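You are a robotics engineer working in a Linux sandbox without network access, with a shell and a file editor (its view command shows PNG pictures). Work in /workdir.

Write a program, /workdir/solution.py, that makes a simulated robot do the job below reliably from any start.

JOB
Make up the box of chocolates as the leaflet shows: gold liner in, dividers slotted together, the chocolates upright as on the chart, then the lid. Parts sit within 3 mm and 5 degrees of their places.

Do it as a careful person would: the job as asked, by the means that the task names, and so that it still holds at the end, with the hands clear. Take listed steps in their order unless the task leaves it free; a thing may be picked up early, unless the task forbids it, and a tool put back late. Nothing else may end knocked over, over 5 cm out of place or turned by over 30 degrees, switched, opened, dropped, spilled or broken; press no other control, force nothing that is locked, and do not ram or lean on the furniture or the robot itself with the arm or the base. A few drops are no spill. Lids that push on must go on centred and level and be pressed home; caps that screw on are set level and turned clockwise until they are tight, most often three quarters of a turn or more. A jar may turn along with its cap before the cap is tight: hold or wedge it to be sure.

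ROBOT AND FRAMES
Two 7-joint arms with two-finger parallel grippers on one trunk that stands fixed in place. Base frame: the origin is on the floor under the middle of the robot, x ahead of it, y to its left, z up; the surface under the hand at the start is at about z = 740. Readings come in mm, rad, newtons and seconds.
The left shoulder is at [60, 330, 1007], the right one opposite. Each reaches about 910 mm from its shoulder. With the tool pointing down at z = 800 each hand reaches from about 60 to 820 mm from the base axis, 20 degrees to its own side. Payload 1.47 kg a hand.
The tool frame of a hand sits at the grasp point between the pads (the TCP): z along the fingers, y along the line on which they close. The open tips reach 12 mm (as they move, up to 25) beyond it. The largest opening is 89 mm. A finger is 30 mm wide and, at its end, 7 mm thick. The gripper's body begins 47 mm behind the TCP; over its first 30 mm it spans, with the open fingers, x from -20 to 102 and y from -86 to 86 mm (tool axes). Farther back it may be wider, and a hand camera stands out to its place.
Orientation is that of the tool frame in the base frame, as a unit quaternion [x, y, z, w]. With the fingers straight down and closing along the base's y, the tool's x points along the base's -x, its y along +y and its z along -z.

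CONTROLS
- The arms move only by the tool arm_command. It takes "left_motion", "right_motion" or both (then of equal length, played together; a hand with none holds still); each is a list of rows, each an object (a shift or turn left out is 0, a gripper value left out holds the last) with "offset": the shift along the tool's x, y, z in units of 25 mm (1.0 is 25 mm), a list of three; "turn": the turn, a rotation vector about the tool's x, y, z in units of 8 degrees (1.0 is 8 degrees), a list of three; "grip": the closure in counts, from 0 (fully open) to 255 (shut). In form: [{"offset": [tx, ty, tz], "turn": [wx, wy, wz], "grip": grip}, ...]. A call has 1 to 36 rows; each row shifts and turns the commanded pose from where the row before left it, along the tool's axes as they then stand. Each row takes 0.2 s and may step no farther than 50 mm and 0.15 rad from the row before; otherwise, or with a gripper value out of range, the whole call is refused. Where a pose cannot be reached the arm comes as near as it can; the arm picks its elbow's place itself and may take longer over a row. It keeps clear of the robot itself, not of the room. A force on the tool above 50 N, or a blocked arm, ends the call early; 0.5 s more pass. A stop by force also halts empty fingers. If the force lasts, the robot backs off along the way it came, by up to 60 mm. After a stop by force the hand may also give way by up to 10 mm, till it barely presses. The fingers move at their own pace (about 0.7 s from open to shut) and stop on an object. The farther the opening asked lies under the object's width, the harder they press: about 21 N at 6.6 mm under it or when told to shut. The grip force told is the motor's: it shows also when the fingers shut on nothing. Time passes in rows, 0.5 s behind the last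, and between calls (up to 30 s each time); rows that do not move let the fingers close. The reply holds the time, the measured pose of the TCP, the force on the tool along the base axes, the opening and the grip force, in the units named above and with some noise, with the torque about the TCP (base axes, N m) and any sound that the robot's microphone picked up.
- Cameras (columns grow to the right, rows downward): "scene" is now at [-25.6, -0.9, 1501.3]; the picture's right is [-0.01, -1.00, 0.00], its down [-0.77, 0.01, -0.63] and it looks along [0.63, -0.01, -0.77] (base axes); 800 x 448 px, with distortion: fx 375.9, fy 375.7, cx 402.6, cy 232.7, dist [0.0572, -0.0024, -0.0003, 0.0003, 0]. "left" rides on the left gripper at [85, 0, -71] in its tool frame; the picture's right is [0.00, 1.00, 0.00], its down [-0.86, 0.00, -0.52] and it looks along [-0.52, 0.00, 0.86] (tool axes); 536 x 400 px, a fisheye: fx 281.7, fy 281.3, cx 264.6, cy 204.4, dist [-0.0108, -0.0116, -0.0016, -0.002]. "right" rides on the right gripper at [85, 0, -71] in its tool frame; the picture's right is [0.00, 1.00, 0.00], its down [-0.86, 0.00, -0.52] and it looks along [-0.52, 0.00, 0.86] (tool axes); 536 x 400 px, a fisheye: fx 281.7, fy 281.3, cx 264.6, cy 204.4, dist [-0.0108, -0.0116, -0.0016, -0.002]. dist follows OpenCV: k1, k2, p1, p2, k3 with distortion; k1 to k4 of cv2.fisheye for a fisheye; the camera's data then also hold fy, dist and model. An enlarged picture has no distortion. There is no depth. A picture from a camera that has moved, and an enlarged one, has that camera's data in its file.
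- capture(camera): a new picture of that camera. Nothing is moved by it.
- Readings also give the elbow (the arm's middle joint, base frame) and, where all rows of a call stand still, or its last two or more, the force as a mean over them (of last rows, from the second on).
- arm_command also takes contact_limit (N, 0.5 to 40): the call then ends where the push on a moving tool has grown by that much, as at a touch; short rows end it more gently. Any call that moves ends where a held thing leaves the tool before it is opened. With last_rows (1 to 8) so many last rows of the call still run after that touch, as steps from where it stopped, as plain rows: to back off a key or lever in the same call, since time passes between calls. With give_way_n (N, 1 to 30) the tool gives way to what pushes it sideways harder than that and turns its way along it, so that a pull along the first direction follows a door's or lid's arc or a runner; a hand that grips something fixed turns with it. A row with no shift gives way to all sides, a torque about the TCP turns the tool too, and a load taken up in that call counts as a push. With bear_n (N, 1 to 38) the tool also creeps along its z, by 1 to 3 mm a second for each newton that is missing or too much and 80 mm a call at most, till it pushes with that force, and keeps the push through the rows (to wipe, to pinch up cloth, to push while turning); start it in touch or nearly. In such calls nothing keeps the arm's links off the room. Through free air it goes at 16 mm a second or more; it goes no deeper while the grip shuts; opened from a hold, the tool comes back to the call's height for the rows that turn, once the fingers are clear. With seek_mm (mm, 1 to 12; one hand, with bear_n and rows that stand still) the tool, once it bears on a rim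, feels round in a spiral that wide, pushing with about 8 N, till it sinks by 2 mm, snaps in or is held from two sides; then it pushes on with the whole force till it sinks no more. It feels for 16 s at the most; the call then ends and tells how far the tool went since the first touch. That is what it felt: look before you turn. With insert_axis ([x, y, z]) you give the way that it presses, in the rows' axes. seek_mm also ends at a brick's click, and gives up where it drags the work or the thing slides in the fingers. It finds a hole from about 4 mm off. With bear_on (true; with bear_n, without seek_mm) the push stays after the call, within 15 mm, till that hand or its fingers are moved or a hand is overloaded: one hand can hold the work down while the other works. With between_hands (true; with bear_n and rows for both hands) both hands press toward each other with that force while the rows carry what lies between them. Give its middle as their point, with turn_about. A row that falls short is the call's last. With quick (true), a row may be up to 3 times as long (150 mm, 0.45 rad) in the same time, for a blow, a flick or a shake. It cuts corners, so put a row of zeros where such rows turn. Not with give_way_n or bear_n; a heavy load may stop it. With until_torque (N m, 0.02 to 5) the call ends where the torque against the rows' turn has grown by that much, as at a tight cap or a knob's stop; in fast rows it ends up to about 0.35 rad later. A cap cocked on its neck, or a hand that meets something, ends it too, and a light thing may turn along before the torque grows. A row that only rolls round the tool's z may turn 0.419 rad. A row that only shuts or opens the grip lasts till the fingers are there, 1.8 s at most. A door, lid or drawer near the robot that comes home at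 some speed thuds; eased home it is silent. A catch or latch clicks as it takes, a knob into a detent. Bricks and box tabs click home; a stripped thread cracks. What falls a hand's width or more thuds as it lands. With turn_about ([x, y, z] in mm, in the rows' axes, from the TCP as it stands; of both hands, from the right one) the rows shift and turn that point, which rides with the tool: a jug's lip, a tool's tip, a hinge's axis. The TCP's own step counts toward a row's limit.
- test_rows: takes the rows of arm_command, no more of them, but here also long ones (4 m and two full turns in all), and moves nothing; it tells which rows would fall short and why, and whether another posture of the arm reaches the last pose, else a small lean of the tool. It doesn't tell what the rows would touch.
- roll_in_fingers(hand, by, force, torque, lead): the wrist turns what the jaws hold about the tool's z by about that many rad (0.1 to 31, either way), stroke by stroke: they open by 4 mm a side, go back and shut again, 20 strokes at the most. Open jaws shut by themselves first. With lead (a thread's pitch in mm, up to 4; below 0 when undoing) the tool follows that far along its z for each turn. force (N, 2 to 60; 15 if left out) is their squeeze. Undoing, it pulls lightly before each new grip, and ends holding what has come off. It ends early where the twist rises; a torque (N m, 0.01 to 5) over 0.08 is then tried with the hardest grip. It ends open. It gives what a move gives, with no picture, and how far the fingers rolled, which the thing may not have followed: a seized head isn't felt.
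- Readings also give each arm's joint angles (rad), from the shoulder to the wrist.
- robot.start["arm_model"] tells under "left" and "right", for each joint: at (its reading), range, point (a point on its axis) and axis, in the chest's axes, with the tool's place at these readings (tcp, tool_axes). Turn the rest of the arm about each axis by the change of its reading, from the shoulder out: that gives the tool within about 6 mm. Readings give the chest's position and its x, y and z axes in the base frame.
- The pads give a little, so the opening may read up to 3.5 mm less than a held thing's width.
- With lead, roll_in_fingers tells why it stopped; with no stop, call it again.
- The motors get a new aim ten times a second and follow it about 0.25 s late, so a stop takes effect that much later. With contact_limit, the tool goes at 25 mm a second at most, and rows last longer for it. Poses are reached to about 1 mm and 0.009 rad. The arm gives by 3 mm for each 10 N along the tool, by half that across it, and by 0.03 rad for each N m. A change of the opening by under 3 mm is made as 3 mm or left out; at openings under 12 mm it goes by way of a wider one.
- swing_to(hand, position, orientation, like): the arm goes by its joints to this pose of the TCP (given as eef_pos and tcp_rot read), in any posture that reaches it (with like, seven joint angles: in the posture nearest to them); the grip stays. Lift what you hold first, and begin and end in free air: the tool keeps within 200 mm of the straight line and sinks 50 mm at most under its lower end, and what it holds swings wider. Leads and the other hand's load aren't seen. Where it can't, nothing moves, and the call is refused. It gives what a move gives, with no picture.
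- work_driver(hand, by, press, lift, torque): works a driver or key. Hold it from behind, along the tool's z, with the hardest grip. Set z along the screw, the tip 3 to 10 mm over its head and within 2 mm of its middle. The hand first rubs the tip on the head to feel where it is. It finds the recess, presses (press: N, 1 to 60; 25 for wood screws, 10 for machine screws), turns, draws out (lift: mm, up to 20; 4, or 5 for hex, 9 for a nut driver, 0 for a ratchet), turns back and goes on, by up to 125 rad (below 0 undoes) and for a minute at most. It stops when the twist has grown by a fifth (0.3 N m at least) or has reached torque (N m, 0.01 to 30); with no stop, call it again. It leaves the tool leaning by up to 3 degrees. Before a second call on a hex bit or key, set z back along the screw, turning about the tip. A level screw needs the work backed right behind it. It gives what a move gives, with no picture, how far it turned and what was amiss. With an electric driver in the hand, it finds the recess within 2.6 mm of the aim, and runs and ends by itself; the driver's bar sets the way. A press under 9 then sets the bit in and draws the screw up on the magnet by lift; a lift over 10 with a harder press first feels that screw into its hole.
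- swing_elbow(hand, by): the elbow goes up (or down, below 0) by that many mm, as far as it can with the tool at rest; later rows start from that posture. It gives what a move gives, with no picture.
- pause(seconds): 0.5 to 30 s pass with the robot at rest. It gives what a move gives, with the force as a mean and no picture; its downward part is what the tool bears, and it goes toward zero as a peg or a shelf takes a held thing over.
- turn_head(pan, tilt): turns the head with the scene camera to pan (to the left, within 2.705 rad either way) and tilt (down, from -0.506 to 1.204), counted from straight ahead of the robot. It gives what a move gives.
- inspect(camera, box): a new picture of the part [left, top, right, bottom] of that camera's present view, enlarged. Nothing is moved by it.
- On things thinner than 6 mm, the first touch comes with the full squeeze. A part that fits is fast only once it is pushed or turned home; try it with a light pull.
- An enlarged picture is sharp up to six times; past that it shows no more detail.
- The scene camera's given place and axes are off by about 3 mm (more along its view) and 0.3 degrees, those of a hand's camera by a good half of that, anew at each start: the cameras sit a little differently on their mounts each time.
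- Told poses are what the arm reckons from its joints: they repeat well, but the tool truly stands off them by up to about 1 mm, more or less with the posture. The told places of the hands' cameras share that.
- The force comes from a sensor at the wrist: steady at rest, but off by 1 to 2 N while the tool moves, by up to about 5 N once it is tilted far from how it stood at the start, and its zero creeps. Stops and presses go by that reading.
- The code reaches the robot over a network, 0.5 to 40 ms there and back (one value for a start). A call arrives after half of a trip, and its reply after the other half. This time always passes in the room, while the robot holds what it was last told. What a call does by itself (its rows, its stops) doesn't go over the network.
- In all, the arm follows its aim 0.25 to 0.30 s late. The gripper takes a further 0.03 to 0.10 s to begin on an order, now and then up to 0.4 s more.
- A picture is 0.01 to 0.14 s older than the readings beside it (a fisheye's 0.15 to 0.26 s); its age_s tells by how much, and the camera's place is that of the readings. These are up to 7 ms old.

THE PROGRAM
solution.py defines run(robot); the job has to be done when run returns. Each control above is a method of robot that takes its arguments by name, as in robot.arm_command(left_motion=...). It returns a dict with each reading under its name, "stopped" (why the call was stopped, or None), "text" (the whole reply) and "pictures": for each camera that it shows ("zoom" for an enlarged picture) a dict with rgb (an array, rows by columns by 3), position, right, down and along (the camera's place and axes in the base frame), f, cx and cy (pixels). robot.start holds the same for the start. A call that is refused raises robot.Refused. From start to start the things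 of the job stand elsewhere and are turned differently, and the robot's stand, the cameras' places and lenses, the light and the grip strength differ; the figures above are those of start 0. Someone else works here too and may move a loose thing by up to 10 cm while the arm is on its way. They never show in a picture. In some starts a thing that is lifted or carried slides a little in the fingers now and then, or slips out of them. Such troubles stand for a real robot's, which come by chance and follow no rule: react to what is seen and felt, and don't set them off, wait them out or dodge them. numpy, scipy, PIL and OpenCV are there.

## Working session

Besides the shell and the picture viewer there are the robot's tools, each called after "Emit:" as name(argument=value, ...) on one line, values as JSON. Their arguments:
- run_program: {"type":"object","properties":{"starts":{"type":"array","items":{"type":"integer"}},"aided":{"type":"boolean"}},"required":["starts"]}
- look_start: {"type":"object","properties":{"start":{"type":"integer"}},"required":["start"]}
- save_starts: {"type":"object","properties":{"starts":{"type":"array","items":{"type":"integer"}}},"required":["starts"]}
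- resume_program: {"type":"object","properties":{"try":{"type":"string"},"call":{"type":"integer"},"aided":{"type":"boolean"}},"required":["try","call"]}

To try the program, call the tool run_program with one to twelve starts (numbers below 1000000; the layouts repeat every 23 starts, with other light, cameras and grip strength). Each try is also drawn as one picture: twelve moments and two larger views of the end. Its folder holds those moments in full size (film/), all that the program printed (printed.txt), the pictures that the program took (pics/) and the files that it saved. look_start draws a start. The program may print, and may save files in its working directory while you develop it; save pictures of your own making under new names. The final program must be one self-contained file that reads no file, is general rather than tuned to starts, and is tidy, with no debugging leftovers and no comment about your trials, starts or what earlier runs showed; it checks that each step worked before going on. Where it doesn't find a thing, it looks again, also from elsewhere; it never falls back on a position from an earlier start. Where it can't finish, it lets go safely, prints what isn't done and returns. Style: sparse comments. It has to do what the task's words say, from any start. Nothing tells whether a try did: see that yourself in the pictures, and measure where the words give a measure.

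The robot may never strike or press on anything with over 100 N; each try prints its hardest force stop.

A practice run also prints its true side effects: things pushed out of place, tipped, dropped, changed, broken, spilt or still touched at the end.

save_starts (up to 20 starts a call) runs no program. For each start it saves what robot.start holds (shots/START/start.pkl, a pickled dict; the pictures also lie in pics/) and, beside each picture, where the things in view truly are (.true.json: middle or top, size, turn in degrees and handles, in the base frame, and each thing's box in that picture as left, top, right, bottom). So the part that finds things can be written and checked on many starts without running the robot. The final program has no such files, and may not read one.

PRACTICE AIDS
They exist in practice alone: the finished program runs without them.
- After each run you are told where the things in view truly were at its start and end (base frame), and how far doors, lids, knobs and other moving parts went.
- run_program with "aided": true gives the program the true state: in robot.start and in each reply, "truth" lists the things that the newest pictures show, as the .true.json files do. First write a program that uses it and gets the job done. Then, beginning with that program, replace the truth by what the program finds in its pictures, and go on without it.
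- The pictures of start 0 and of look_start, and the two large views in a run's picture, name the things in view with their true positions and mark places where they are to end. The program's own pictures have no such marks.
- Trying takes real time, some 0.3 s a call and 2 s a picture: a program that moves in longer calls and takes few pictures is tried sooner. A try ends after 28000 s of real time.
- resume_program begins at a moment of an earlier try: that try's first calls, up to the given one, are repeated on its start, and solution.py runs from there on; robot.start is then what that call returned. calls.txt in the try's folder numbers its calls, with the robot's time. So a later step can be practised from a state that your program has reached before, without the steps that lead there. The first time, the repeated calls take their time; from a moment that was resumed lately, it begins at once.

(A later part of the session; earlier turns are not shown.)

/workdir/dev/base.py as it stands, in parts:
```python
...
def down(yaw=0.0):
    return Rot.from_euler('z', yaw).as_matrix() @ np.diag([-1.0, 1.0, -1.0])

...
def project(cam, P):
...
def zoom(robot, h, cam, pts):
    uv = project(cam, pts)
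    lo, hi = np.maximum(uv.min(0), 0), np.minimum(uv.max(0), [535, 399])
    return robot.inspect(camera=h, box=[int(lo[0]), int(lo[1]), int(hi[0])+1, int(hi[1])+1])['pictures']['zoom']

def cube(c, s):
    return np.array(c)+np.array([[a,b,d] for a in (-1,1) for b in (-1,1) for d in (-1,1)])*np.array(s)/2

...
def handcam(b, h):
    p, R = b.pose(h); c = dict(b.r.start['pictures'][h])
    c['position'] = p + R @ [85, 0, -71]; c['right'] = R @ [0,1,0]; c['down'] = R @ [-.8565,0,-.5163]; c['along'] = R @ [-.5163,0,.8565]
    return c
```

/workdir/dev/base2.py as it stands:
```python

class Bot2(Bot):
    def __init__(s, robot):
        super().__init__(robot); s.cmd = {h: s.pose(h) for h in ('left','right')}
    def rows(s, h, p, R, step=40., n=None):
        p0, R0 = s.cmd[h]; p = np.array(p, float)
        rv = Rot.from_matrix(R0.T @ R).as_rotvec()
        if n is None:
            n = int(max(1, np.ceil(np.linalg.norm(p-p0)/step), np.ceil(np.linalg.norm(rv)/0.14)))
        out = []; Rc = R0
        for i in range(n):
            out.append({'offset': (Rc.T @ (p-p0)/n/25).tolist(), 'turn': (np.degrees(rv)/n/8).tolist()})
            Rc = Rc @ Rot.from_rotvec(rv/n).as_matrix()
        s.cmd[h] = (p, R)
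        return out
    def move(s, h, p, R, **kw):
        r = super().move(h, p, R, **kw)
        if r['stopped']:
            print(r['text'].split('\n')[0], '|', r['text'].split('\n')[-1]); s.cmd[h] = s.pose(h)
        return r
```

View /workdir/dev/m1.png

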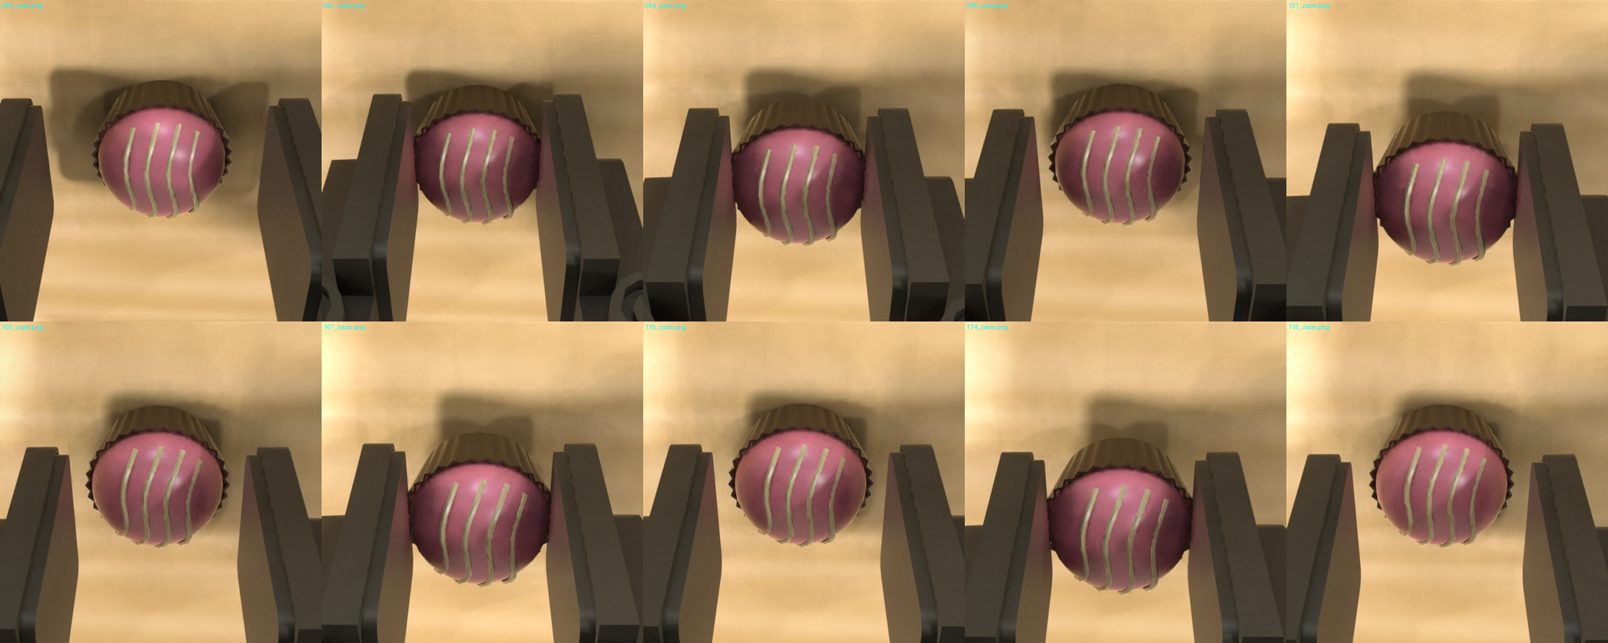

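```bash
cd /workdir
cat > dev/util.py <<'E'
import json, numpy as np, cv2, glob
from PIL import Image
def load(f):
    f=f.replace('.png','').replace('.json','')
    c=json.load(open(f+'.json'))
    for k in ('position','right','down','along','dist'):
        if k in c: c[k]=np.array(c[k],float)
    c['rgb']=np.array(Image.open(f+'.png').convert('RGB'))
    return c
E
cat > dev/a1.py <<'E'
import sys; sys.path.insert(0,'/workdir/dev')
from util import *; from base import *
fs=sorted(glob.glob('/workdir/runs/007_start3/pics/*_right.png'))[1:]
C=[load(f) for f in fs]
g0=cv2.cvtColor(C[0]['rgb'],cv2.COLOR_RGB2GRAY)
P=np.array([[530,-268.5,771],[560,-268.5,771],[517,-159,761],[423,12,753],[530,-391.5,771],[470,-250,748]])
uv0=project(C[0],P); print(uv0.round(1))
np.set_printoptions(precision=2,suppress=True,linewidth=200)
for c in C[1:]:
    g=cv2.cvtColor(c['rgb'],cv2.COLOR_RGB2GRAY)
    u,st,_=cv2.calcOpticalFlowPyrLK(g0,g,uv0.astype(np.float32)[:,None],None,winSize=(21,21),maxLevel=2)
    pred=project(c,P)
    print((pred-uv0)[[0,2,4]].ravel(),'resid',(u[:,0]-pred)[[0,2,4]].ravel())
E
python3 dev/a1.py
```

```text
[[182.6 363.4]
 [190.  377.2]
 [316.7 349.2]
 [519.4 242.1]
 [ 68.2 339.6]
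 [195.4 300.7]]
[-0.71  0.89 -0.22  1.05 -0.82  0.53] resid [ 0.79 -1.01 -1.47  0.72 -0.2   0.3 ]
[-0.06 -0.15  0.06 -0.16 -0.1  -0.16] resid [ 0.11 -0.   -4.63 -0.5  -0.34  0.37]
[-0.57  0.85 -0.16  1.   -0.65  0.52] resid [ 0.61 -0.81 -1.08 -4.14 -0.37 -0.08]
[ 1.68  0.42  1.73 -0.42  1.66  1.17] resid [-1.63 -0.48 -2.87 -0.33 -0.5   0.01]
[1.14 2.14 1.45 2.   0.63 1.92] resid [-1.14 -2.27 -5.31  1.2  -2.02 -1.57]
[-0.84 -0.45 -0.67 -0.34 -0.71 -0.54] resid [ 0.98  0.32  0.23  0.44 -0.1   0.53]
[-0.82  0.6  -0.31  0.69 -0.83  0.33] resid [ 0.84 -0.65 -0.34  1.18 -0.85  0.09]
[ 0.47 -1.05 -0.14 -1.1   0.75 -0.7 ] resid [-0.48  0.97 -1.11  0.92 -0.66  0.16]
[-0.33  0.89  0.47  0.83 -0.71  0.58] resid [ 0.41 -0.94 -2.14 -2.71 -0.54 -0.05]
[ 0.2  -1.64 -0.47 -1.68  0.56 -1.22] resid [-0.1   1.52 -5.16  3.17 -0.42 -0.35]
[1.01 1.5  1.69 1.38 0.28 1.17] resid [-0.96 -1.56 -2.34 -1.41 -0.7  -0.47]
[-0.49 -2.43 -1.05 -2.45  0.04 -1.97] resid [ 0.62  2.41  0.04 -0.39  0.22  0.08]
[ 0.44  0.99  1.09  0.91 -0.07  0.72] resid [-0.39 -1.08 -1.56  0.53 -0.59  0.  ]
[ 0.85 -1.61  0.53 -1.8   0.81 -1.21] resid [-0.79  1.53 -4.24  2.9  -0.47  0.11]
[0.61 0.71 1.05 0.58 0.14 0.57] resid [-0.59 -0.74 -1.48 -0.43 -0.64  0.11]
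[ 0.43 -4.07 -0.74 -4.15  1.07 -3.24] resid [-0.29  3.87 -8.56 -4.1  -0.75 -0.08]
[-1.19  1.17 -0.66  1.42 -1.11  0.72] resid [ 1.22 -1.27  0.14 -0.79  0.11  0.23]
[ 1.31 -3.79 -0.24 -3.97  1.89 -2.8 ] resid [-1.19  3.62 -2.17  1.22 -0.66 -0.15]
[0.4  1.17 0.6  1.16 0.19 0.99] resid [-0.35 -1.31 -1.31  0.24 -0.77  0.06]
[ 1.15 -4.08 -0.31 -4.29  1.72 -3.08] resid [-1.01  3.97 -2.39  0.49 -0.39  0.12]
[ 0.16  1.93  0.66  2.04 -0.17  1.48] resid [-0.11 -2.09 -6.48  0.69 -0.35 -0.45]
[ 1.22 -5.   -0.35 -5.26  1.85 -3.82] resid [-1.03  4.78 -6.48 -2.79 -1.15  0.17]
[-0.68  1.03 -0.68  1.28 -0.39  0.77] resid [ 0.76 -1.02  0.02 -2.7  -0.55 -0.07]
```

```bash
cd /workdir; cat > dev/a1.py <<'E'
import sys; sys.path.insert(0,'/workdir/dev')
from util import *; from base import *
fs=sorted(glob.glob('/workdir/runs/007_start3/pics/*_right.png'))[1:]
C=[load(f) for f in fs]
G=[cv2.cvtColor(c['rgb'],cv2.COLOR_RGB2GRAY) for c in C]
def back(c,uv,z):
    n=cv2.fisheye.undistortPoints(uv[:,None].astype(float),np.array([[c['f'],0,c['cx']],[0,c['fy'],c['cy']],[0,0,1]]),c['dist'])[:,0]
    d=n[:,:1]*c['right']+n[:,1:]*c['down']+c['along']
    return c['position']+d*((z-c['position'][2])/d[:,2])[:,None]
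uv0=np.array([[x,y] for x in (40,70,100,130,440,470,500) for y in (270,290,310,330)],float)
uv0=cv2.goodFeaturesToTrack(G[0],40,0.02,10)[:,0]
P=back(C[0],uv0,752.)
U=np.array([cv2.calcOpticalFlowPyrLK(G[0],g,uv0.astype(np.float32)[:,None],None,winSize=(15,15),maxLevel=2)[0][:,0] for g in G])
PR=np.array([project(c,P) for c in C])
np.set_printoptions(precision=2,suppress=True,linewidth=200)
for i in range(len(P)):
    if U[:,i].std(0).max()>.3: print(uv0[i],P[i],'motion',U[:,i].std(0),'resid',(U[:,i]-PR[:,i]).std(0), 'mm/px',round(np.linalg.norm(P[i]-C[0]['position'])/281,2))
E
python3 dev/a1.py
```

```text
[ 47. 369.] [ 740.13 -598.29  752.  ] motion [0.57 0.96] resid [0.28 0.27] mm/px 2.12
[304. 309.] [ 472.67 -173.16  752.  ] motion [0.41 0.42] resid [0.75 1.85] mm/px 0.72
[532. 344.] [744.75 387.74 752.  ] motion [0.32 0.62] resid [0.45 0.37] mm/px 2.63
[225. 308.] [ 471.72 -228.27  752.  ] motion [0.86 0.73] resid [1.06 1.55] mm/px 0.72
[ 13. 370.] [ 962.39 -945.2   752.  ] motion [0.5  0.78] resid [0.62 0.31] mm/px 3.54
[525. 323.] [595.75 192.81 752.  ] motion [0.68 1.12] resid [0.26 0.26] mm/px 1.78
[ 96. 361.] [ 611.45 -406.51  752.  ] motion [0.72 1.52] resid [0.45 0.4 ] mm/px 1.36
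[ 68. 339.] [ 568.38 -426.14  752.  ] motion [0.82 1.49] resid [0.42 0.38] mm/px 1.28
[ 26. 362.] [ 766.16 -689.46  752.  ] motion [0.65 0.96] resid [0.31 0.32] mm/px 2.41
[534.  67.] [288.07 -35.12 752.  ] motion [14.18 21.11] resid [13.86 20.63] mm/px 0.74
[ 81. 355.] [ 605.8  -427.83  752.  ] motion [0.76 1.48] resid [0.42 0.38] mm/px 1.39
[481. 320.] [533.01  33.65 752.  ] motion [0.84 1.53] resid [0.38 0.32] mm/px 1.22
[ 76. 327.] [ 532.96 -391.68  752.  ] motion [0.87 1.59] resid [0.42 0.4 ] mm/px 1.12
[533. 307.] [552.58 171.34 752.  ] motion [0.69 1.13] resid [0.31 0.29] mm/px 1.63
[  1. 353.] [ 824.86 -861.8   752.  ] motion [0.44 1.22] resid [0.69 0.73] mm/px 3.0
[ 36. 352.] [ 664.83 -566.98  752.  ] motion [0.61 1.02] resid [0.3 0.3] mm/px 1.86
[20. 26.] [ 270.91 -337.85  752.  ] motion [1.61 2.16] resid [2.73 2.13] mm/px 0.67
[531. 219.] [400.63  15.47 752.  ] motion [1.19 1.43] resid [0.47 0.36] mm/px 0.93
[12. 37.] [ 275.03 -346.32  752.  ] motion [2.03 2.93] resid [3.24 2.97] mm/px 0.69
[ 57. 364.] [ 681.44 -526.85  752.  ] motion [0.61 0.98] resid [0.29 0.3 ] mm/px 1.8
[467. 391.] [876.07 254.35 752.  ] motion [0.52 0.77] resid [0.6  0.29] mm/px 2.61
[114. 357.] [ 584.33 -366.55  752.  ] motion [4.23 1.  ] resid [3.84 0.65] mm/px 1.21
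[508. 246.] [426.34  -2.94 752.  ] motion [1.08 1.37] resid [0.51 0.46] mm/px 0.92
```

```bash
mkdir -p /workdir/src; cd /workdir; cat > src/a_geom.py <<'E'
"""Makes up the box of chocolates: liner, dividers, chocolates as on the chart, lid."""
import cv2
import numpy as np
from scipy import ndimage, optimize
from scipy.spatial.transform import Rotation

HANDS = ('left', 'right')
X, Y, Z = np.eye(3)
RANDOM = np.random.default_rng(1)


class Trouble(Exception):
    """A step that did not come off."""


# ---------------------------------------------------------------- geometry

def unit(v):
    v = np.asarray(v, float)
    return v / np.maximum(np.linalg.norm(v, axis=-1, keepdims=True), 1e-12)


def pose(p=(0, 0, 0), turn=(0, 0, 0)):
    """A 4 x 4 pose from a place and a rotation vector or matrix."""
    T = np.eye(4)
    turn = np.array(turn, float)
    T[:3, :3] = turn if turn.ndim == 2 else cv2.Rodrigues(turn)[0]
    T[:3, 3] = p
    return T


def inv(T):
    return pose(-T[:3, :3].T @ T[:3, 3], T[:3, :3].T)


def apply(T, points):
    return np.asarray(points, float) @ T[:3, :3].T + T[:3, 3]


def shifted(T, by):
    return pose(by) @ T


def turned(T, turn, about):
    return pose(about, turn) @ pose(-np.asarray(about, float)) @ T


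def rotvec(T):
    return Rotation.from_matrix(T[:3, :3]).as_rotvec()


def gap(A, B):
    """Distance (mm) and angle (rad) between two poses."""
    return np.linalg.norm(A[:3, 3] - B[:3, 3]), np.linalg.norm(rotvec(inv(A) @ B))


def yaw_of(T):
    return np.arctan2(T[1, 0], T[0, 0])


def angle(a, b):
    return np.arccos(np.clip(unit(a) @ unit(b), -1, 1))


def heading(yaw):
    return np.array([np.cos(yaw), np.sin(yaw), 0.0])


def corners(lo, hi):
    return np.array([[x, y, z] for x in (lo[0], hi[0]) for y in (lo[1], hi[1]) for z in (lo[2], hi[2])], float)


HALF_TURN = pose(turn=np.pi * Z)
DOWN = pose(turn=np.pi * Y)


# ---------------------------------------------------------------- shapes

class Shape:
    """Blocks (low and high corner) that make up a thing, and the edges that show on it."""

    def __init__(self, blocks, edges=(), colour=None, piece=12.0):
        self.blocks = np.array(blocks, float)
        self.lo, self.hi = self.blocks[:, 0].min(0), self.blocks[:, 1].max(0)
        self.corners = corners(self.lo, self.hi)
        self.colour = colour
        points, along, line = [], [], []
        for index, (a, b) in enumerate(np.array(edges, float).reshape(-1, 2, 3)):
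            count = max(1, round(np.linalg.norm(b - a) / piece))
            for i in range(count):
                points.append(a + np.outer((i + np.linspace(0.14, 0.86, 8)) / count, b - a))
                along.append(unit(b - a))
                line.append(index)
        self.points, self.along, self.line = np.array(points), np.array(along), np.array(line)

    def hit(self, T, origin, rays, grow=0.0):
        """How far along each ray the thing begins."""
        o = apply(inv(T), origin)
        d = (rays @ T[:3, :3])[..., None, :]
        d = np.where(abs(d) < 1e-9, 1e-9, d)
        a, b = (self.blocks[:, 0] - grow - o) / d, (self.blocks[:, 1] + grow - o) / d
        near, far = np.minimum(a, b).max(-1), np.maximum(a, b).min(-1)
        return np.where((near < far) & (near > 0), near, np.inf).min(-1)

    def distance(self, T, points):
        p = apply(inv(T), points)[..., None, :]
        d = np.maximum(self.blocks[:, 0] - p, p - self.blocks[:, 1])
        return (np.linalg.norm(np.maximum(d, 0), axis=-1) + np.minimum(d.max(-1), 0)).min(-1)


def ring(a, b, z):
    c = [(-a, -b, z), (a, -b, z), (a, b, z), (-a, b, z)]
    return [(c[i], c[(i + 1) % 4]) for i in range(4)]


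def tray(length, width, height, wall, floor):
    a, b = length / 2, width / 2
    blocks = [((-a, -b, 0), (a, b, floor)),
              ((-a, -b, 0), (a, wall - b, height)), ((-a, b - wall, 0), (a, b, height)),
              ((-a, -b, 0), (wall - a, b, height)), ((a - wall, -b, 0), (a, b, height))]
    return blocks, (ring(a, b, height) + ring(a - wall, b - wall, height)
                    + ring(a, b, 0) + ring(a - wall, b - wall, floor))


def slab(lo, hi):
    c = corners(lo, hi)
    return [(lo, hi)], [(c[i], c[i | k]) for i in range(8) for k in (1, 2, 4) if not i & k]


def tip_reach(opening):
    """How far the finger tips lie beyond the TCP."""
    return np.sqrt(55 ** 2 - (opening / 2 - 9.2) ** 2) - 29.5


def gripper(opening):
    w, t = opening / 2, tip_reach(opening)
    blocks = [((-22, -52, -80), (22, 52, -46)), ((-40, -46, -150), (40, 46, -66))]
    for s in (-1, 1):
        for x, y0, y1, z0, z1 in ((16, w, w + 7, t - 45, t), (14, w, w + 13, t - 45, t - 17),
                                  (19, w + 2, w + 22, t - 60, t - 36), (19, w / 2 + 2, w / 2 + 48, -60, t - 48)):
            blocks.append(((-x, min(s * y0, s * y1), z0), (x, max(s * y0, s * y1), z1)))
    return Shape(blocks)
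E
cat > src/b_fit.py <<'E'


# ---------------------------------------------------------------- pictures

def lens(cam, local):
    """Pixels of points given in the camera's axes, with the lens's distortion."""
    x, y, z = np.moveaxis(local, -1, 0)
    k = cam['dist']
    if cam['model'] == 'fisheye':
        r = np.maximum(np.hypot(x, y), 1e-9)
        t = np.arctan2(r, z)
        g = t * (1 + k[0] * t ** 2 + k[1] * t ** 4 + k[2] * t ** 6 + k[3] * t ** 8) / r
    else:
        r2 = (x * x + y * y) / z ** 2
        g = (1 + k[0] * r2 + k[1] * r2 ** 2) / z
    return np.stack([cam['f'] * g * x + cam['cx'], cam['fy'] * g * y + cam['cy']], -1)


def camera_pose(cam):
    u, _, v = np.linalg.svd(np.stack([cam['right'], cam['down'], cam['along']], 1))
    return pose(cam['position'], u @ v)


class View:
    """An enlarged (undistorted) picture; tool and opening are those of the hand that took it."""

    def __init__(self, picture, fix=np.eye(4), tool=None, opening=None):
        self.rgb = picture['rgb'].astype(np.float32)
        self.f, self.centre = picture['f'], np.array([picture['cx'], picture['cy']])
        self.T = camera_pose(picture) @ fix
        self.place = self.T[:3, 3]
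        self.size = np.array(self.rgb.shape[1::-1])
        self.tool, self.opening = tool, opening

    def local(self, points):
        return (np.asarray(points, float) - self.place) @ self.T[:3, :3]

    def project(self, points):
        p = self.local(points)
        return self.f * p[..., :2] / np.maximum(p[..., 2:], 1.0) + self.centre

    def rays(self, uv):
        d = (np.asarray(uv, float) - self.centre) / self.f
        return np.concatenate([d, np.ones_like(d[..., :1])], -1) @ self.T[:3, :3].T

    def at_height(self, uv, z):
        d = self.rays(uv)
        return self.place + d * (z - self.place[2]) / d[..., 2:]

    def inside(self, uv, margin=3):
        return ((uv > margin) & (uv < self.size - 1 - margin)).all(-1)

    def hidden(self, points, grow=2.0):
        """Which points the hand's own fingers cover."""
        if self.tool is None:
            return np.zeros(np.shape(points)[:-1], bool)
        return gripper(self.opening).hit(self.tool, self.place, points - self.place, grow) < 1

    def sample(self, uv, image=None):
        image = self.rgb if image is None else image
        grid = np.asarray(uv, np.float32).reshape(-1, uv.shape[-2], 2)
        out = cv2.remap(image, grid, None, cv2.INTER_LINEAR, borderMode=cv2.BORDER_REPLICATE)
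        return out.reshape(uv.shape[:-1] + image.shape[2:])


def tint(rgb, colour):
    """How strongly a colour tends to that of a material; the light's colour only adds a constant."""
    return np.log(rgb + 12) @ np.array(colour, np.float32)


# ---------------------------------------------------------------- fitting a shape's edges to pictures

class Edges:
    """The contrast across each visible piece of a shape's edges, and how a change of pose moves the piece."""

    def __init__(self, view, shape, T, others, reach, tinted):
        points = apply(T, shape.points)
        uv = view.project(points)
        rays = points - view.place
        seen = view.inside(uv) & (shape.hit(T, view.place, rays, -0.12) > 0.999) & ~view.hidden(points, 1.0 + reach / 3)
        for other, place, margin in others:
            seen &= other.hit(place, view.place, rays, margin) > 0.999
        run = uv[:, -1] - uv[:, 0]
        keep = (seen.sum(1) >= 5) & (np.linalg.norm(run, axis=1) > 2)
        self.count = int(keep.sum())
        if not self.count:
            return
        uv, seen, self.line = uv[keep], seen[keep], shape.line[keep]
        normal = unit(run[keep] @ [[0, 1], [-1, 0]])
        self.mid = (shape.points[keep] * seen[..., None]).sum(1) / seen.sum(1)[:, None]
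        mid = apply(T, self.mid)
        self.uv, self.normal = view.project(mid), normal
        slope = np.stack([((view.project(mid + 0.01 * d) - self.uv) * normal).sum(1) for d in T[:3, :3].T], 1) / 0.01
        self.scale = np.linalg.norm(slope, axis=1)
        slope /= self.scale[:, None]
        self.jacobian = np.hstack([slope, np.cross(self.mid, slope)])
        self.step = reach / 30
        offsets = np.arange(-30, 31) * self.step
        across = uv[:, :, None] + (self.scale[:, None] * offsets)[:, None, :, None] * normal[:, None, None]
        pixel = 1 / np.median(self.scale)
        blur = max(0.6, 0.7 * self.step / pixel)
        profile = view.sample(across, cv2.GaussianBlur(view.rgb, (0, 0), blur))
        profile = (profile * seen[..., None, None]).sum(1) / seen.sum(1)[:, None, None]
        width = 2.5 * np.hypot(blur, 0.7) / (self.scale[:, None] * self.step)
        self.contrast = np.linalg.norm(np.gradient(profile, axis=1), axis=2) * width / (profile.mean((1, 2))[:, None] + 30)
        self.score = self.contrast / (self.contrast + 0.2)
        sides = [np.isfinite(shape.hit(T, view.place, view.rays(self.uv + s * normal * self.scale[:, None])))
                 for s in (-0.3, 0.3)]
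        self.outline = sides[1].astype(int) - sides[0]
        if tinted:
            rise = np.gradient(tint(profile, shape.colour), axis=1) * width * self.outline[:, None]
            self.score = np.where(self.outline[:, None] != 0, 2.5 * rise / (abs(rise) + 0.3), 0.6 * self.score)

    def total(self, changes):
        at = np.clip(changes @ self.jacobian.T / self.step + 30, 0, 59.999)
        low, rows = at.astype(int), np.arange(self.count)
        return (self.score[rows, low] * (1 + low - at) + self.score[rows, low + 1] * (at - low)).sum(1)

    def nearest(self, spread):
        """Offset (mm) and strength of the picture's edge beside each piece."""
        c = self.contrast
        peak = (c[:, 1:-1] > c[:, :-2]) & (c[:, 1:-1] >= c[:, 2:])
        weight = peak * c[:, 1:-1] * np.exp(-0.5 * (np.arange(-29, 30) * self.step / spread) ** 2)
        i, rows = weight.argmax(1) + 1, np.arange(self.count)
        a, b, d = c[rows, i - 1], c[rows, i], c[rows, i + 1]
        offset = (i - 30 + np.clip(0.5 * (a - d) / np.minimum(a - 2 * b + d, -1e-9), -1, 1)) * self.step
        return offset, np.where(weight.max(1) > 0, b / (b + 0.15), 0)


def search(total, spread, rounds=4, count=1500):
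    """The change of pose that scores best, from ever tighter samples round the best so far."""
    mean, shape = np.zeros(len(spread)), np.diag(spread)
    best = mean[None]
    for _ in range(rounds):
        tries = np.vstack([best, mean + RANDOM.normal(size=(count, len(spread))) @ shape])
        value = total(tries) - 0.25 * ((tries / spread) ** 2).sum(1)
        best = tries[np.argsort(-value)[:25]]
        mean = best[:3].mean(0)
        shape = 1.2 * np.linalg.cholesky(np.cov(best.T) + np.diag((0.03 * spread) ** 2)).T
    return best[0]


def fit(views, shape, T, spread, others=()):
    """Fits a shape's pose. spread: how unsure its place (mm) and turn (rad) are, along its own axes.
    Returns the pose and the share of its edges that the pictures bear out."""
    spread = np.array(spread, float)
    lever = np.linalg.norm(shape.hi - shape.lo) / 2
    start, loose = T, spread

    def edges(reach, tinted):
        found = [Edges(view, shape, T, others, reach, tinted) for view in views]
        return [e for e in found if e.count]

    while True:
        size = max(loose[:3].max(), loose[3:].max() * lever)
        found = edges(max(3.5 * size, 2.0), shape.colour is not None and size > 0.6)
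        if sum(e.count for e in found) < 4:
            return start, 0.0
        change = search(lambda tries: sum(e.total(tries) for e in found), loose)
        T = T @ pose(change[:3], change[3:])
        if size < 0.6:
            break
        loose = np.minimum(loose, 0.42 * size * np.repeat([1, 1 / lever], 3))
    for near in (0.45, 0.3, 0.3):
        found = edges(1.5, False)
        if not found:
            return start, 0.0
        jacobian = np.vstack([e.jacobian for e in found])
        noise = np.concatenate([np.maximum(0.12, 0.4 / e.scale) for e in found])
        offset, strength = np.hstack([e.nearest(np.maximum(near, 1 / np.median(e.scale))) for e in found])
        moved = inv(start) @ T
        moved = np.concatenate([moved[:3, 3], rotvec(moved)])
        change = np.zeros(6)
        for _ in range(5):
            miss = (offset - jacobian @ change) / noise
            weight = strength / (1 + miss ** 2 / 2) ** 2 / noise ** 2 / 2
            change = np.linalg.solve((jacobian.T * weight) @ jacobian + np.diag(spread ** -2),
                                     jacobian.T @ (weight * offset) - moved / spread ** 2)
        T = T @ pose(change[:3], change[3:])
    return T, float(np.mean((abs(miss) < 3) & (strength > 0.3)))
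E
cat > dev/draw.py <<'E'
import numpy as np, cv2
from PIL import Image
def overlay(S, view, items, k=2, others=()):
    im=cv2.resize(view.rgb,None,fx=k,fy=k,interpolation=cv2.INTER_CUBIC).clip(0,255).astype(np.uint8).copy()
    for shape,T in items:
        if not len(shape.points):
            for b in shape.blocks:
                c=view.project(S.apply(T,S.corners(*b)))*k+(k-1)/2
                for i in range(8):
                    for m in (1,2,4):
                        if not i&m: cv2.line(im,tuple(c[i].astype(int)),tuple(c[i|m].astype(int)),(0,255,0),1)
            continue
        P=S.apply(T,shape.points); ok=(shape.hit(T,view.place,P-view.place,-.12)>.999)&~view.hidden(P,1)
        for o,p,m in others: ok&=o.hit(p,view.place,P-view.place,m)>.999
        for u in (view.project(P)*k+(k-1)/2)[ok]:
            x,y=int(round(u[0])),int(round(u[1]))
            if 0<=x<im.shape[1] and 0<=y<im.shape[0]: im[y,x]=(0,255,255); im[y,min(x+1,im.shape[1]-1)]=(0,0,255)
    return im
def sheet(ims,cols,f,scale=1):
    h=max(i.shape[0] for i in ims);w=max(i.shape[1] for i in ims)
    W=np.zeros((h*((len(ims)+cols-1)//cols),w*cols,3),np.uint8)
    for k,i in enumerate(ims): W[(k//cols)*h:(k//cols)*h+i.shape[0],(k%cols)*w:(k%cols)*w+i.shape[1]]=i
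    if scale!=1: W=cv2.resize(W,None,fx=scale,fy=scale,interpolation=cv2.INTER_AREA)
    Image.fromarray(W).save(f)
E
cat > dev/a2.py <<'E'
import sys; sys.path.insert(0,'/workdir/dev')
from util import *; from draw import *
import types,time
S=types.ModuleType('S'); exec(open('/workdir/src/a_geom.py').read()+open('/workdir/src/b_fit.py').read(),S.__dict__)
from scipy import optimize
np.set_printoptions(precision=2,suppress=True,linewidth=200)
MOUNT=S.pose([85,0,-71],np.array([[0,1,0],[-.8565,0,-.5163],[-.5163,0,.8565]]).T)
def V(n,run='006_start3',w=88.8):
    c=load(f'/workdir/runs/{run}/pics/{n:03d}_zoom'); v=S.View(c); v.tool=v.T@S.inv(MOUNT); v.opening=w; return v
def dims(views,make,d0,T0,colour,free):
    d=np.array(d0,float); Ts=[T0]*len(views)
    for it in range(5):
        sh=S.Shape(*make(d),colour); rows=[];rhs=[];ws=[]
        for i,v in enumerate(views):
            Ts[i],q=S.fit([v],sh,Ts[i],[3,3,2,.01,.01,.02] if it==0 else [.5,.5,.5,.005,.005,.005])
            e=S.Edges(v,sh,Ts[i],(),2.5,False); off,st=e.nearest(0.9 if it<2 else .4)
            J=np.zeros((e.count,len(free)+6*len(views))); J[:,len(free)+6*i:len(free)+6*i+6]=e.jacobian
            E0=np.array(make(d)[1],float)
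            for k,f in enumerate(free):
                d2=d.copy(); d2[f]+=.01; dE=(np.array(make(d2)[1],float)-E0).mean(1)/.01
                J[:,k]=(dE[e.line]*e.jacobian[:,:3]).sum(1)
            rows.append(J);rhs.append(off);ws.append(st)
            if it==4: print(Ts[i][:3,3],np.degrees(S.rotvec(Ts[i])),q,{int(l):round(float(np.median(off[e.line==l])),2) for l in set(e.line)})
        J=np.vstack(rows);r=np.concatenate(rhs);w=np.concatenate(ws);x=np.zeros(J.shape[1])
        for _ in range(8):
            W=w/(1+((r-J@x)/.3)**2)**2; x=np.linalg.solve((J.T*W)@J+1e-3*np.eye(len(x)),J.T@(W*r))
        d[free]+=x[:len(free)]; print(d)
    return [overlay(S,v,[(sh,T)],1) for v,T in zip(views,Ts)]
if __name__=='__main__':
    t=time.time()
    a=dims([V(n) for n in (67,69,72)],lambda d:S.tray(*d),[178,136,13,3,2.5],S.pose([585,-70,748],[0,0,-np.pi/2]),(1,-1,0),[1,2,3,4])
    a+=dims([V(n) for n in (76,79,83)],lambda d:S.tray(*d),[170,128,21,1.5,1.5],S.pose([737,180,748],[0,0,-np.pi/2]),(.5,.5,-1),[1,2,3,4])
    print(time.time()-t)
    sheet(a,3,'/workdir/dev/m1.png')
E
python3 dev/a2.py
```

```text
[178.   135.94  14.11   2.76   3.87]
[178.   135.79  14.11   2.76   3.97]
[178.   135.79  13.96   2.75   3.76]
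[178.   135.79  13.91   2.76   3.73]
[587.87 -70.53 748.8 ] [  0.35  -0.13 -90.26] 1.0 {0: -0.04, 1: 0.02, 2: -0.12, 3: 0.04, 4: 0.01, 5: 0.03, 6: 0.13, 7: -0.0, 10: 0.02, 12: 0.07, 13: -0.15, 15: 0.02}
[585.02 -69.97 747.6 ] [ -0.06   0.19 -89.92] 1.0 {0: 0.01, 1: 0.02, 2: 0.05, 3: 0.07, 4: 0.05, 5: 0.04, 6: -0.03, 7: -0.07, 12: -0.23, 13: -0.04, 14: -0.01, 15: -0.04}
[583.21 -69.47 748.59] [ -0.32  -0.21 -89.8 ] 1.0 {0: -0.05, 1: 0.02, 2: -0.04, 3: 0.03, 4: 0.12, 5: 0.05, 6: -0.04, 7: -0.05, 8: -0.03, 13: -0.05, 14: 0.28, 15: 0.03}
[178.   135.8   13.86   2.76   3.69]
[170.   127.85  21.23   1.68   2.45]
[170.   127.93  20.92   1.7    2.35]
[170.   127.97  20.65   1.71   2.05]
[170.   127.95  20.69   1.71   2.09]
[737.79 181.8  750.17] [ -0.03  -0.11 -89.7 ] 0.9920634920634921 {0: -0.06, 1: -0.01, 2: 0.12, 3: 0.11, 4: 0.03, 5: 0.03, 6: -0.12, 7: -0.05, 8: 0.02, 13: -0.04, 14: 0.02, 15: 0.31}
[738.46 180.07 749.57] [  0.02  -0.17 -89.84] 0.9844961240310077 {0: 0.02, 1: 0.03, 2: 0.19, 3: -0.01, 4: 0.04, 5: 0.04, 6: -0.02, 7: -0.03, 9: -0.19, 12: 0.01, 14: -0.04, 15: 0.12}
[738.43 182.56 749.69] [  0.01  -0.22 -89.32] 0.9858156028368794 {0: 0.04, 1: 0.01, 2: -0.03, 3: 0.18, 4: 0.07, 5: 0.04, 6: -0.03, 7: -0.09, 12: -0.01, 13: -0.04, 14: 0.08, 15: -0.0}
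[170.   128.    20.71   1.73   2.09]
1.7919609546661377
```

```bash
cd /workdir; cat > dev/e5.py <<'E'
def run(robot):
    import sys
    sys.stdout = open('log.txt','w')
    b = Bot2(robot)
    Z = lambda h, c, s: zoom(robot, h, handcam(b, h), cube(c, s))
    b.move('left', [400,400,900], down(0))
    b.move('right', [585,-70,820], down(-np.pi/2))
    rs = np.random.RandomState(0)
    out=[]
    def rec(tag):
        z = Z('right', [585,-70,755],[146,188,15])
        out.append((tag, b.cmd['right'], {k:v for k,v in b.last.items() if k!='pictures'}, z))
    rec('first')
    for i in range(3):
        b.last = robot.pause(seconds=0.5); rec('pause')
    for i in range(12):
        d = rs.uniform(-.5,.5,2); a = rs.uniform(-.006,.006)
        p = np.array([585+d[0], -70+d[1], 820+(4 if i%2==0 else 0)])
        b.last = robot.arm_command(right_motion=b.rows('right', p, down(a-np.pi/2))); rec('move')
        if i<5:
            b.last = robot.pause(seconds=0.5); rec('pause')
    for i in range(12):
        d = rs.uniform(-.5,.5,2); a = rs.uniform(-.006,.006)
        p = np.array([585+d[0], -70+d[1], 820])
        rows = b.rows('right', p+[0,0,6], down(a-np.pi/2+.04))+b.rows('right', p, down(a-np.pi/2))+[{}]
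        b.last = robot.arm_command(right_motion=rows); rec('swing')
    for i in range(14):
        p = p+[0.3,0,0]
        b.last = robot.arm_command(right_motion=b.rows('right', p, down(a-np.pi/2))+[{}]); rec('creep')
    for i in range(14):
        p = p+[0,0,-1.5]
        b.last = robot.arm_command(right_motion=b.rows('right', p, down(a-np.pi/2))+[{}]); rec('sink')
    pickle.dump(out, open('out.pkl','wb'))
    sys.stdout.flush()
E
cat dev/base.py dev/base2.py dev/e5.py > solution.py
cat > dev/a3.py <<'E'
from a2 import *
import pickle
out=pickle.load(open(sys.argv[1]+'/out.pkl','rb'))
BOX=S.Shape(*S.tray(178,135.8,13.6,2.8,3.5),(1,-1,0))
T=S.pose([585,-70,748],[0,0,-np.pi/2]); T0=None
np.set_printoptions(precision=2,suppress=True,linewidth=200,floatmode='fixed',sign=' ')
for tag,(p,R),r,z in out:
    v=S.View(z); v.tool=v.T@S.inv(MOUNT); v.opening=88.8
    T,q=S.fit([v],BOX,T,[3,3,2,.01,.01,.02])
    if T0 is None: T0=T
    true=T0@S.inv(T)@v.tool; cmd=S.pose(p,R)
    f=lambda A:np.r_[A[:3,3]-p,1000*S.rotvec(A@S.inv(cmd))]
    print('%-6s'%tag,'eef',np.array(r['right_eef_pos'])-p,'cam',f(v.tool),'true',f(true))
E
```

```text
(no output)
```

Emit:
run_program(starts=[3])

```text
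start 3: the program ran to its end; ended at 65 s after 123 calls; force stops 0; side effects: none; picture: runs/008_start3/film.png
truly, at the start (base frame, mm): red box bottom middle [585.0, -70.0, 754.0], turned -90.0 degrees; gold liner middle [737.0, 180.0, 758.0], turned -90.0 degrees; long divider middle [620.0, -330.0, 762.0], turned -90.0 degrees; long divider middle [650.0, -330.0, 762.0], turned -90.0 degrees; short divider middle [530.0, -330.0, 762.0], turned -90.0 degrees; short divider middle [560.0, -330.0, 762.0], turned -90.0 degrees; short divider middle [590.0, -330.0, 762.0], turned -90.0 degrees; raspberry chocolate middle [423.0, 12.0, 753.0], turned 136.0 degrees; white chocolate middle [381.0, 217.0, 750.0], turned -146.0 degrees; green tea chocolate middle [513.0, 155.0, 758.0], turned -133.0 degrees; dark chocolate middle [560.0, 325.0, 758.0], turned -90.0 degrees; gold foil chocolate middle [390.0, 22.0, 750.0], turned -47.0 degrees; strawberry chocolate middle [569.0, 177.0, 758.0], turned -4.0 degrees; strawberry chocolate middle [631.0, 293.0, 758.0], turned -100.0 degrees; gold foil chocolate middle [737.0, -116.0, 760.0], turned -93.0 degrees; dark chocolate middle [691.0, 332.0, 758.0], turned 69.0 degrees
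truly, at the end (base frame, mm): red box bottom middle [585.0, -70.0, 754.0], turned -90.0 degrees; gold liner middle [737.0, 180.0, 758.0], turned -90.0 degrees; long divider middle [620.0, -330.0, 762.0], turned -90.0 degrees; long divider middle [650.0, -330.0, 762.0], turned -90.0 degrees; short divider middle [530.0, -330.0, 762.0], turned -90.0 degrees; short divider middle [560.0, -330.0, 762.0], turned -90.0 degrees; short divider middle [590.0, -330.0, 762.0], turned -90.0 degrees; raspberry chocolate middle [423.0, 12.0, 753.0], turned 136.0 degrees; white chocolate middle [381.0, 217.0, 750.0], turned -146.0 degrees; green tea chocolate middle [513.0, 155.0, 758.0], turned -133.0 degrees; dark chocolate middle [560.0, 325.0, 758.0], turned -90.0 degrees; gold foil chocolate middle [390.0, 22.0, 750.0], turned -47.0 degrees; strawberry chocolate middle [569.0, 177.0, 758.0], turned -4.0 degrees; strawberry chocolate middle [631.0, 293.0, 758.0], turned -100.0 degrees; gold foil chocolate middle [737.0, -116.0, 760.0], turned -93.0 degrees; dark chocolate middle [691.0, 332.0, 758.0], turned 69.0 degrees
```

```bash
cd /workdir/dev; python3 a3.py ../runs/008_start3
```

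```text
first  eef [-0.60 -0.80 -0.90] cam [-1.21 -1.01  0.10 -0.05  3.74  0.62] true [-1.21 -1.01  0.10 -0.05  3.74  0.62]
pause  eef [-0.50 -0.60 -0.50] cam [-0.86 -0.75  0.61  2.19  3.54  2.24] true [-0.90 -1.84 -0.27  8.00  6.37 -0.11]
pause  eef [-0.50 -0.60 -0.50] cam [-0.86 -0.75  0.61  2.19  3.54  2.24] true [-0.97 -1.79 -0.24  7.81  5.77  0.21]
pause  eef [-0.50 -0.60 -0.50] cam [-0.86 -0.75  0.61  2.19  3.54  2.24] true [-0.92 -1.80 -0.27  7.72  6.10  0.31]
move   eef [-0.65 -0.52 -0.30] cam [-1.27 -1.13  0.67  2.64  3.22  1.26] true [-0.96 -2.15 -0.08  8.09  4.77 -1.13]
pause  eef [-0.65 -0.72 -0.50] cam [-1.21 -1.36  0.50  2.28  3.55  1.05] true [-1.00 -2.16 -0.17  7.27  6.37 -0.95]
move   eef [-0.14 -0.62  0.30] cam [-0.97 -0.77  1.20  2.23  3.76 -0.06] true [-1.06 -1.79  0.53  6.97  7.43 -1.91]
pause  eef [-0.24 -0.32  0.30] cam [-1.01 -0.46  1.29  2.37  3.44  0.35] true [-0.70 -1.65  0.62  7.20  7.50 -1.68]
move   eef [-0.34 -0.59 -0.70] cam [-0.45 -0.92  0.38  2.49  3.19 -3.00] true [-0.63 -2.20 -0.23  8.15  5.52 -5.20]
pause  eef [-0.34 -0.59  0.30] cam [-0.80 -0.93  1.39  2.36  3.37 -3.51] true [-0.72 -2.05  0.67  7.13  6.43 -5.43]
move   eef [-0.18 -0.79  0.00] cam [-0.51 -0.85  0.91  2.14  3.88  1.43] true [-0.84 -2.07  0.53  7.31  4.65 -0.37]
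pause  eef [-0.18 -0.49  0.00] cam [-0.54 -0.64  0.90  2.28  3.59  1.94] true [-0.71 -1.75  0.20  7.81  4.08 -0.06]
move   eef [-0.47 -0.53 -0.10] cam [-0.95 -0.66  1.00  2.33  3.69 -0.94] true [-0.78 -1.85  0.34  7.19  6.35 -2.62]
pause  eef [-0.37 -0.73 -0.20] cam [-0.91 -0.88  0.92  2.07  4.00 -1.36] true [-0.82 -1.95  0.30  7.17  5.97 -3.48]
move   eef [-0.89 -0.42 -0.20] cam [-1.44 -0.67  0.81  2.13  4.34 -2.16] true [-1.07 -2.77 -0.07  6.35  7.31 -5.21]
move   eef [-0.48 -0.17  0.20] cam [-0.85 -0.55  1.34  1.82  3.57 -3.55] true [-0.64 -1.86  0.53  7.49  5.70 -5.26]
move   eef [-0.20 -1.06 -0.10] cam [-0.85 -1.32  0.82  2.05  4.53 -1.40] true [-0.47 -2.48  0.39  6.73  8.11 -3.76]
move   eef [-0.72 -0.04  0.20] cam [-1.48 -0.13  1.06  1.66  4.39 -2.22] true [-1.43 -1.23 -0.00  6.87  8.03 -3.09]
move   eef [ 0.06 -0.12 -0.40] cam [-0.65 -0.52  0.67  1.48  4.94  2.71] true [-0.81 -1.35  0.55  6.81  7.31 -7.01]
move   eef [-0.66 -0.67 -0.40] cam [-1.16 -1.01  0.72  0.94  4.70  2.13] true [-1.01 -2.08  0.02  6.43  7.14  0.37]
move   eef [-0.57 -0.62  0.40] cam [-0.92 -1.04  1.29  1.20  4.55  0.60] true [-1.43 -1.52  0.32  6.27  7.63 -0.67]
swing  eef [-0.91 -0.12  0.10] cam [-1.20 -0.51  1.26  1.60  4.12 -1.74] true [-1.24 -1.48  0.23  6.65  6.69 -3.79]
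swing  eef [ 0.02 -0.66  0.20] cam [-0.62 -1.09  1.25 -1.77  4.50 -0.66] true [-0.58 -2.21  0.28  2.86  5.19 -2.87]
swing  eef [-1.00 -0.76 -0.20] cam [-1.53 -1.04  0.97  0.31  2.71  5.81] true [-1.42 -2.15  0.07  5.49  6.04  3.68]
swing  eef [-0.47 -0.41  0.30] cam [-0.97 -0.73  1.19  1.20  0.49  3.68] true [-0.85 -1.81  0.55  6.32  3.35  2.27]
swing  eef [-0.72 -0.86 -0.30] cam [-1.21 -1.18  0.68  1.34  1.55 -1.80] true [-0.94 -1.85  0.18  6.94  4.56 -1.65]
swing  eef [-0.84 -0.29 -0.30] cam [-1.44 -0.46  0.74  1.83 -0.26  0.96] true [-1.36 -1.52  0.21  7.24  2.07 -0.59]
swing  eef [-0.31 -0.66  0.20] cam [-1.08 -0.83  1.14  1.88 -2.11  1.39] true [-0.47 -2.19  0.66  7.50  1.23 -1.10]
swing  eef [-0.55 -0.67 -0.50] cam [-0.89 -0.94  0.63  1.92 -2.32  1.89] true [-0.88 -2.03 -0.15  7.38  0.26 -0.38]
swing  eef [-0.16 -0.41  0.00] cam [-0.51 -0.63  1.07  2.64  5.53 -1.32] true [-0.41 -1.83  0.22  8.18  8.03 -3.51]
swing  eef [-0.84 -0.10  0.40] cam [-1.52 -0.36  1.43 -5.07  4.98  2.36] true [-1.37 -1.38  0.78  0.37  7.22  0.57]
swing  eef [-0.12 -0.60 -0.10] cam [-0.59 -0.97  0.84 -5.22  4.35  3.47] true [-0.50 -2.01  0.07 -0.06  7.27  1.62]
swing  eef [-0.30 -0.48 -0.20] cam [-0.57 -0.90  0.88 -4.49  3.17  3.27] true [-0.65 -1.80  0.14  0.66  5.88  1.36]
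creep  eef [-0.60 -0.38 -0.10] cam [-0.83 -0.80  0.98 -4.49  2.88  3.57] true [-1.21 -1.70  0.19  0.81  3.21  1.50]
creep  eef [-0.90 -0.38 -0.20] cam [-1.13 -0.80  0.98 -4.49  2.95  3.61] true [-1.37 -1.70  0.14  0.89  4.73  1.51]
creep  eef [-0.20 -0.48 -0.10] cam [-0.54 -0.81  1.08 -4.58  2.97  3.49] true [-0.35 -1.77  0.18  0.42  6.91  1.61]
creep  eef [-0.60 -0.48  0.00] cam [-0.86 -0.90  1.08 -4.49  3.04  3.37] true [-0.71 -1.81  0.17  0.66  7.48  1.83]
creep  eef [-0.90 -0.48 -0.10] cam [-1.16 -0.91  1.08 -4.58  3.04  3.37] true [-1.18 -1.83  0.15  0.88  5.73  1.57]
creep  eef [-1.20 -0.48  0.00] cam [-1.46 -0.91  1.08 -4.58  2.99  3.32] true [-1.34 -1.81  0.17  0.27  7.01  1.66]
creep  eef [-0.30 -0.58 -0.30] cam [-0.63 -0.82  0.90 -4.77  2.85  3.48] true [-0.80 -1.84  0.14  0.60  5.15  1.75]
creep  eef [-0.60 -0.58 -0.20] cam [-0.95 -0.82  1.00 -4.72  2.87  3.36] true [-0.92 -1.83  0.22  0.25  7.40  1.65]
creep  eef [-0.90 -0.58 -0.20] cam [-1.25 -0.82  1.00 -4.72  2.87  3.36] true [-1.23 -1.85  0.18  0.56  7.39  1.56]
creep  eef [-0.10 -0.48 -0.20] cam [-0.55 -0.91  0.59 -4.67  2.94  3.37] true [-0.76 -1.91  0.12  0.81  4.28  1.78]
creep  eef [-0.50 -0.58 -0.10] cam [-0.85 -0.90  0.68 -4.49  2.91  3.28] true [-1.04 -1.93  0.20  0.87  4.89  1.63]
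creep  eef [-0.80 -0.58 -0.10] cam [-1.16 -0.91  0.68 -4.58  2.91  3.23] true [-1.39 -1.96  0.20  0.88  4.43  1.34]
creep  eef [-0.30 -0.58 -0.20] cam [-0.54 -0.94  0.83 -5.08  2.89  3.45] true [-0.67 -2.01  0.13  0.52  5.09  1.35]
creep  eef [-0.50 -0.58 -0.10] cam [-0.83 -0.93  0.91 -4.85  2.70  3.34] true [-0.71 -1.95  0.22  0.74  6.99  1.23]
sink   eef [-0.50 -0.78  0.30] cam [-0.95 -1.03  1.01 -4.85  3.09  3.46] true [-0.71 -2.05  0.61  0.32  7.30  1.35]
sink   eef [-0.40 -0.98 -0.30] cam [-0.89 -1.13  0.41 -4.90  3.05  2.99] true [-0.90 -2.10 -0.04  0.11  5.96  1.39]
sink   eef [-0.40 -0.78  0.30] cam [-0.65 -1.13  1.21 -4.85  2.99  3.42] true [-1.00 -1.99  0.57  0.57  4.89  1.47]
sink   eef [-0.30 -0.78 -0.60] cam [-0.97 -1.22  0.80 -4.72  3.17  3.27] true [-1.02 -2.12 -0.20  0.28  5.04  1.90]
sink   eef [-0.60 -0.78  0.10] cam [-1.06 -1.14  1.12 -4.99  3.18  3.48] true [-0.86 -2.17  0.38  0.54  6.61  1.79]
sink   eef [-0.50 -0.68 -0.50] cam [-0.88 -1.02  0.70 -4.77  3.37  3.38] true [-0.79 -2.01 -0.25  0.71  5.64  1.86]
sink   eef [-0.50 -0.98 -0.30] cam [-0.95 -1.01  0.88 -4.58  3.09  3.51] true [-0.93 -2.00  0.03  1.04  5.52  1.88]
sink   eef [-0.60 -0.88 -0.10] cam [-1.03 -0.91  1.09 -4.63  2.88  3.52] true [-0.95 -2.03  0.49  0.62  6.10  1.71]
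sink   eef [-0.50 -0.68 -0.40] cam [-0.84 -1.00  0.58 -4.49  2.72  3.25] true [-0.74 -1.96 -0.17  0.47  6.86  1.67]
sink   eef [-0.50 -0.68  0.10] cam [-0.86 -0.90  1.18 -4.49  2.96  3.28] true [-0.82 -1.92  0.42  0.61  5.24  2.03]
sink   eef [-0.20 -0.88 -0.30] cam [-0.42 -1.19  0.67 -4.36  2.02  2.99] true [-1.24 -1.54 -0.62  0.99  6.55  2.07]
sink   eef [-0.20 -0.38 -0.10] cam [-0.97 -1.11  0.78 -4.54  3.27  3.41] true [-0.76 -1.73  0.24  0.32  5.86  1.82]
sink   eef [-0.20 -0.38 -0.40] cam [-1.02 -0.83  0.62 -4.94  2.90  3.66] true [-0.70 -1.72 -0.14  0.72  6.42  1.99]
sink   eef [-0.30 -0.68  0.10] cam [-0.73 -1.03  1.22 -4.94  3.07  3.68] true [-0.73 -1.69  0.19  0.63  5.93  2.03]
```

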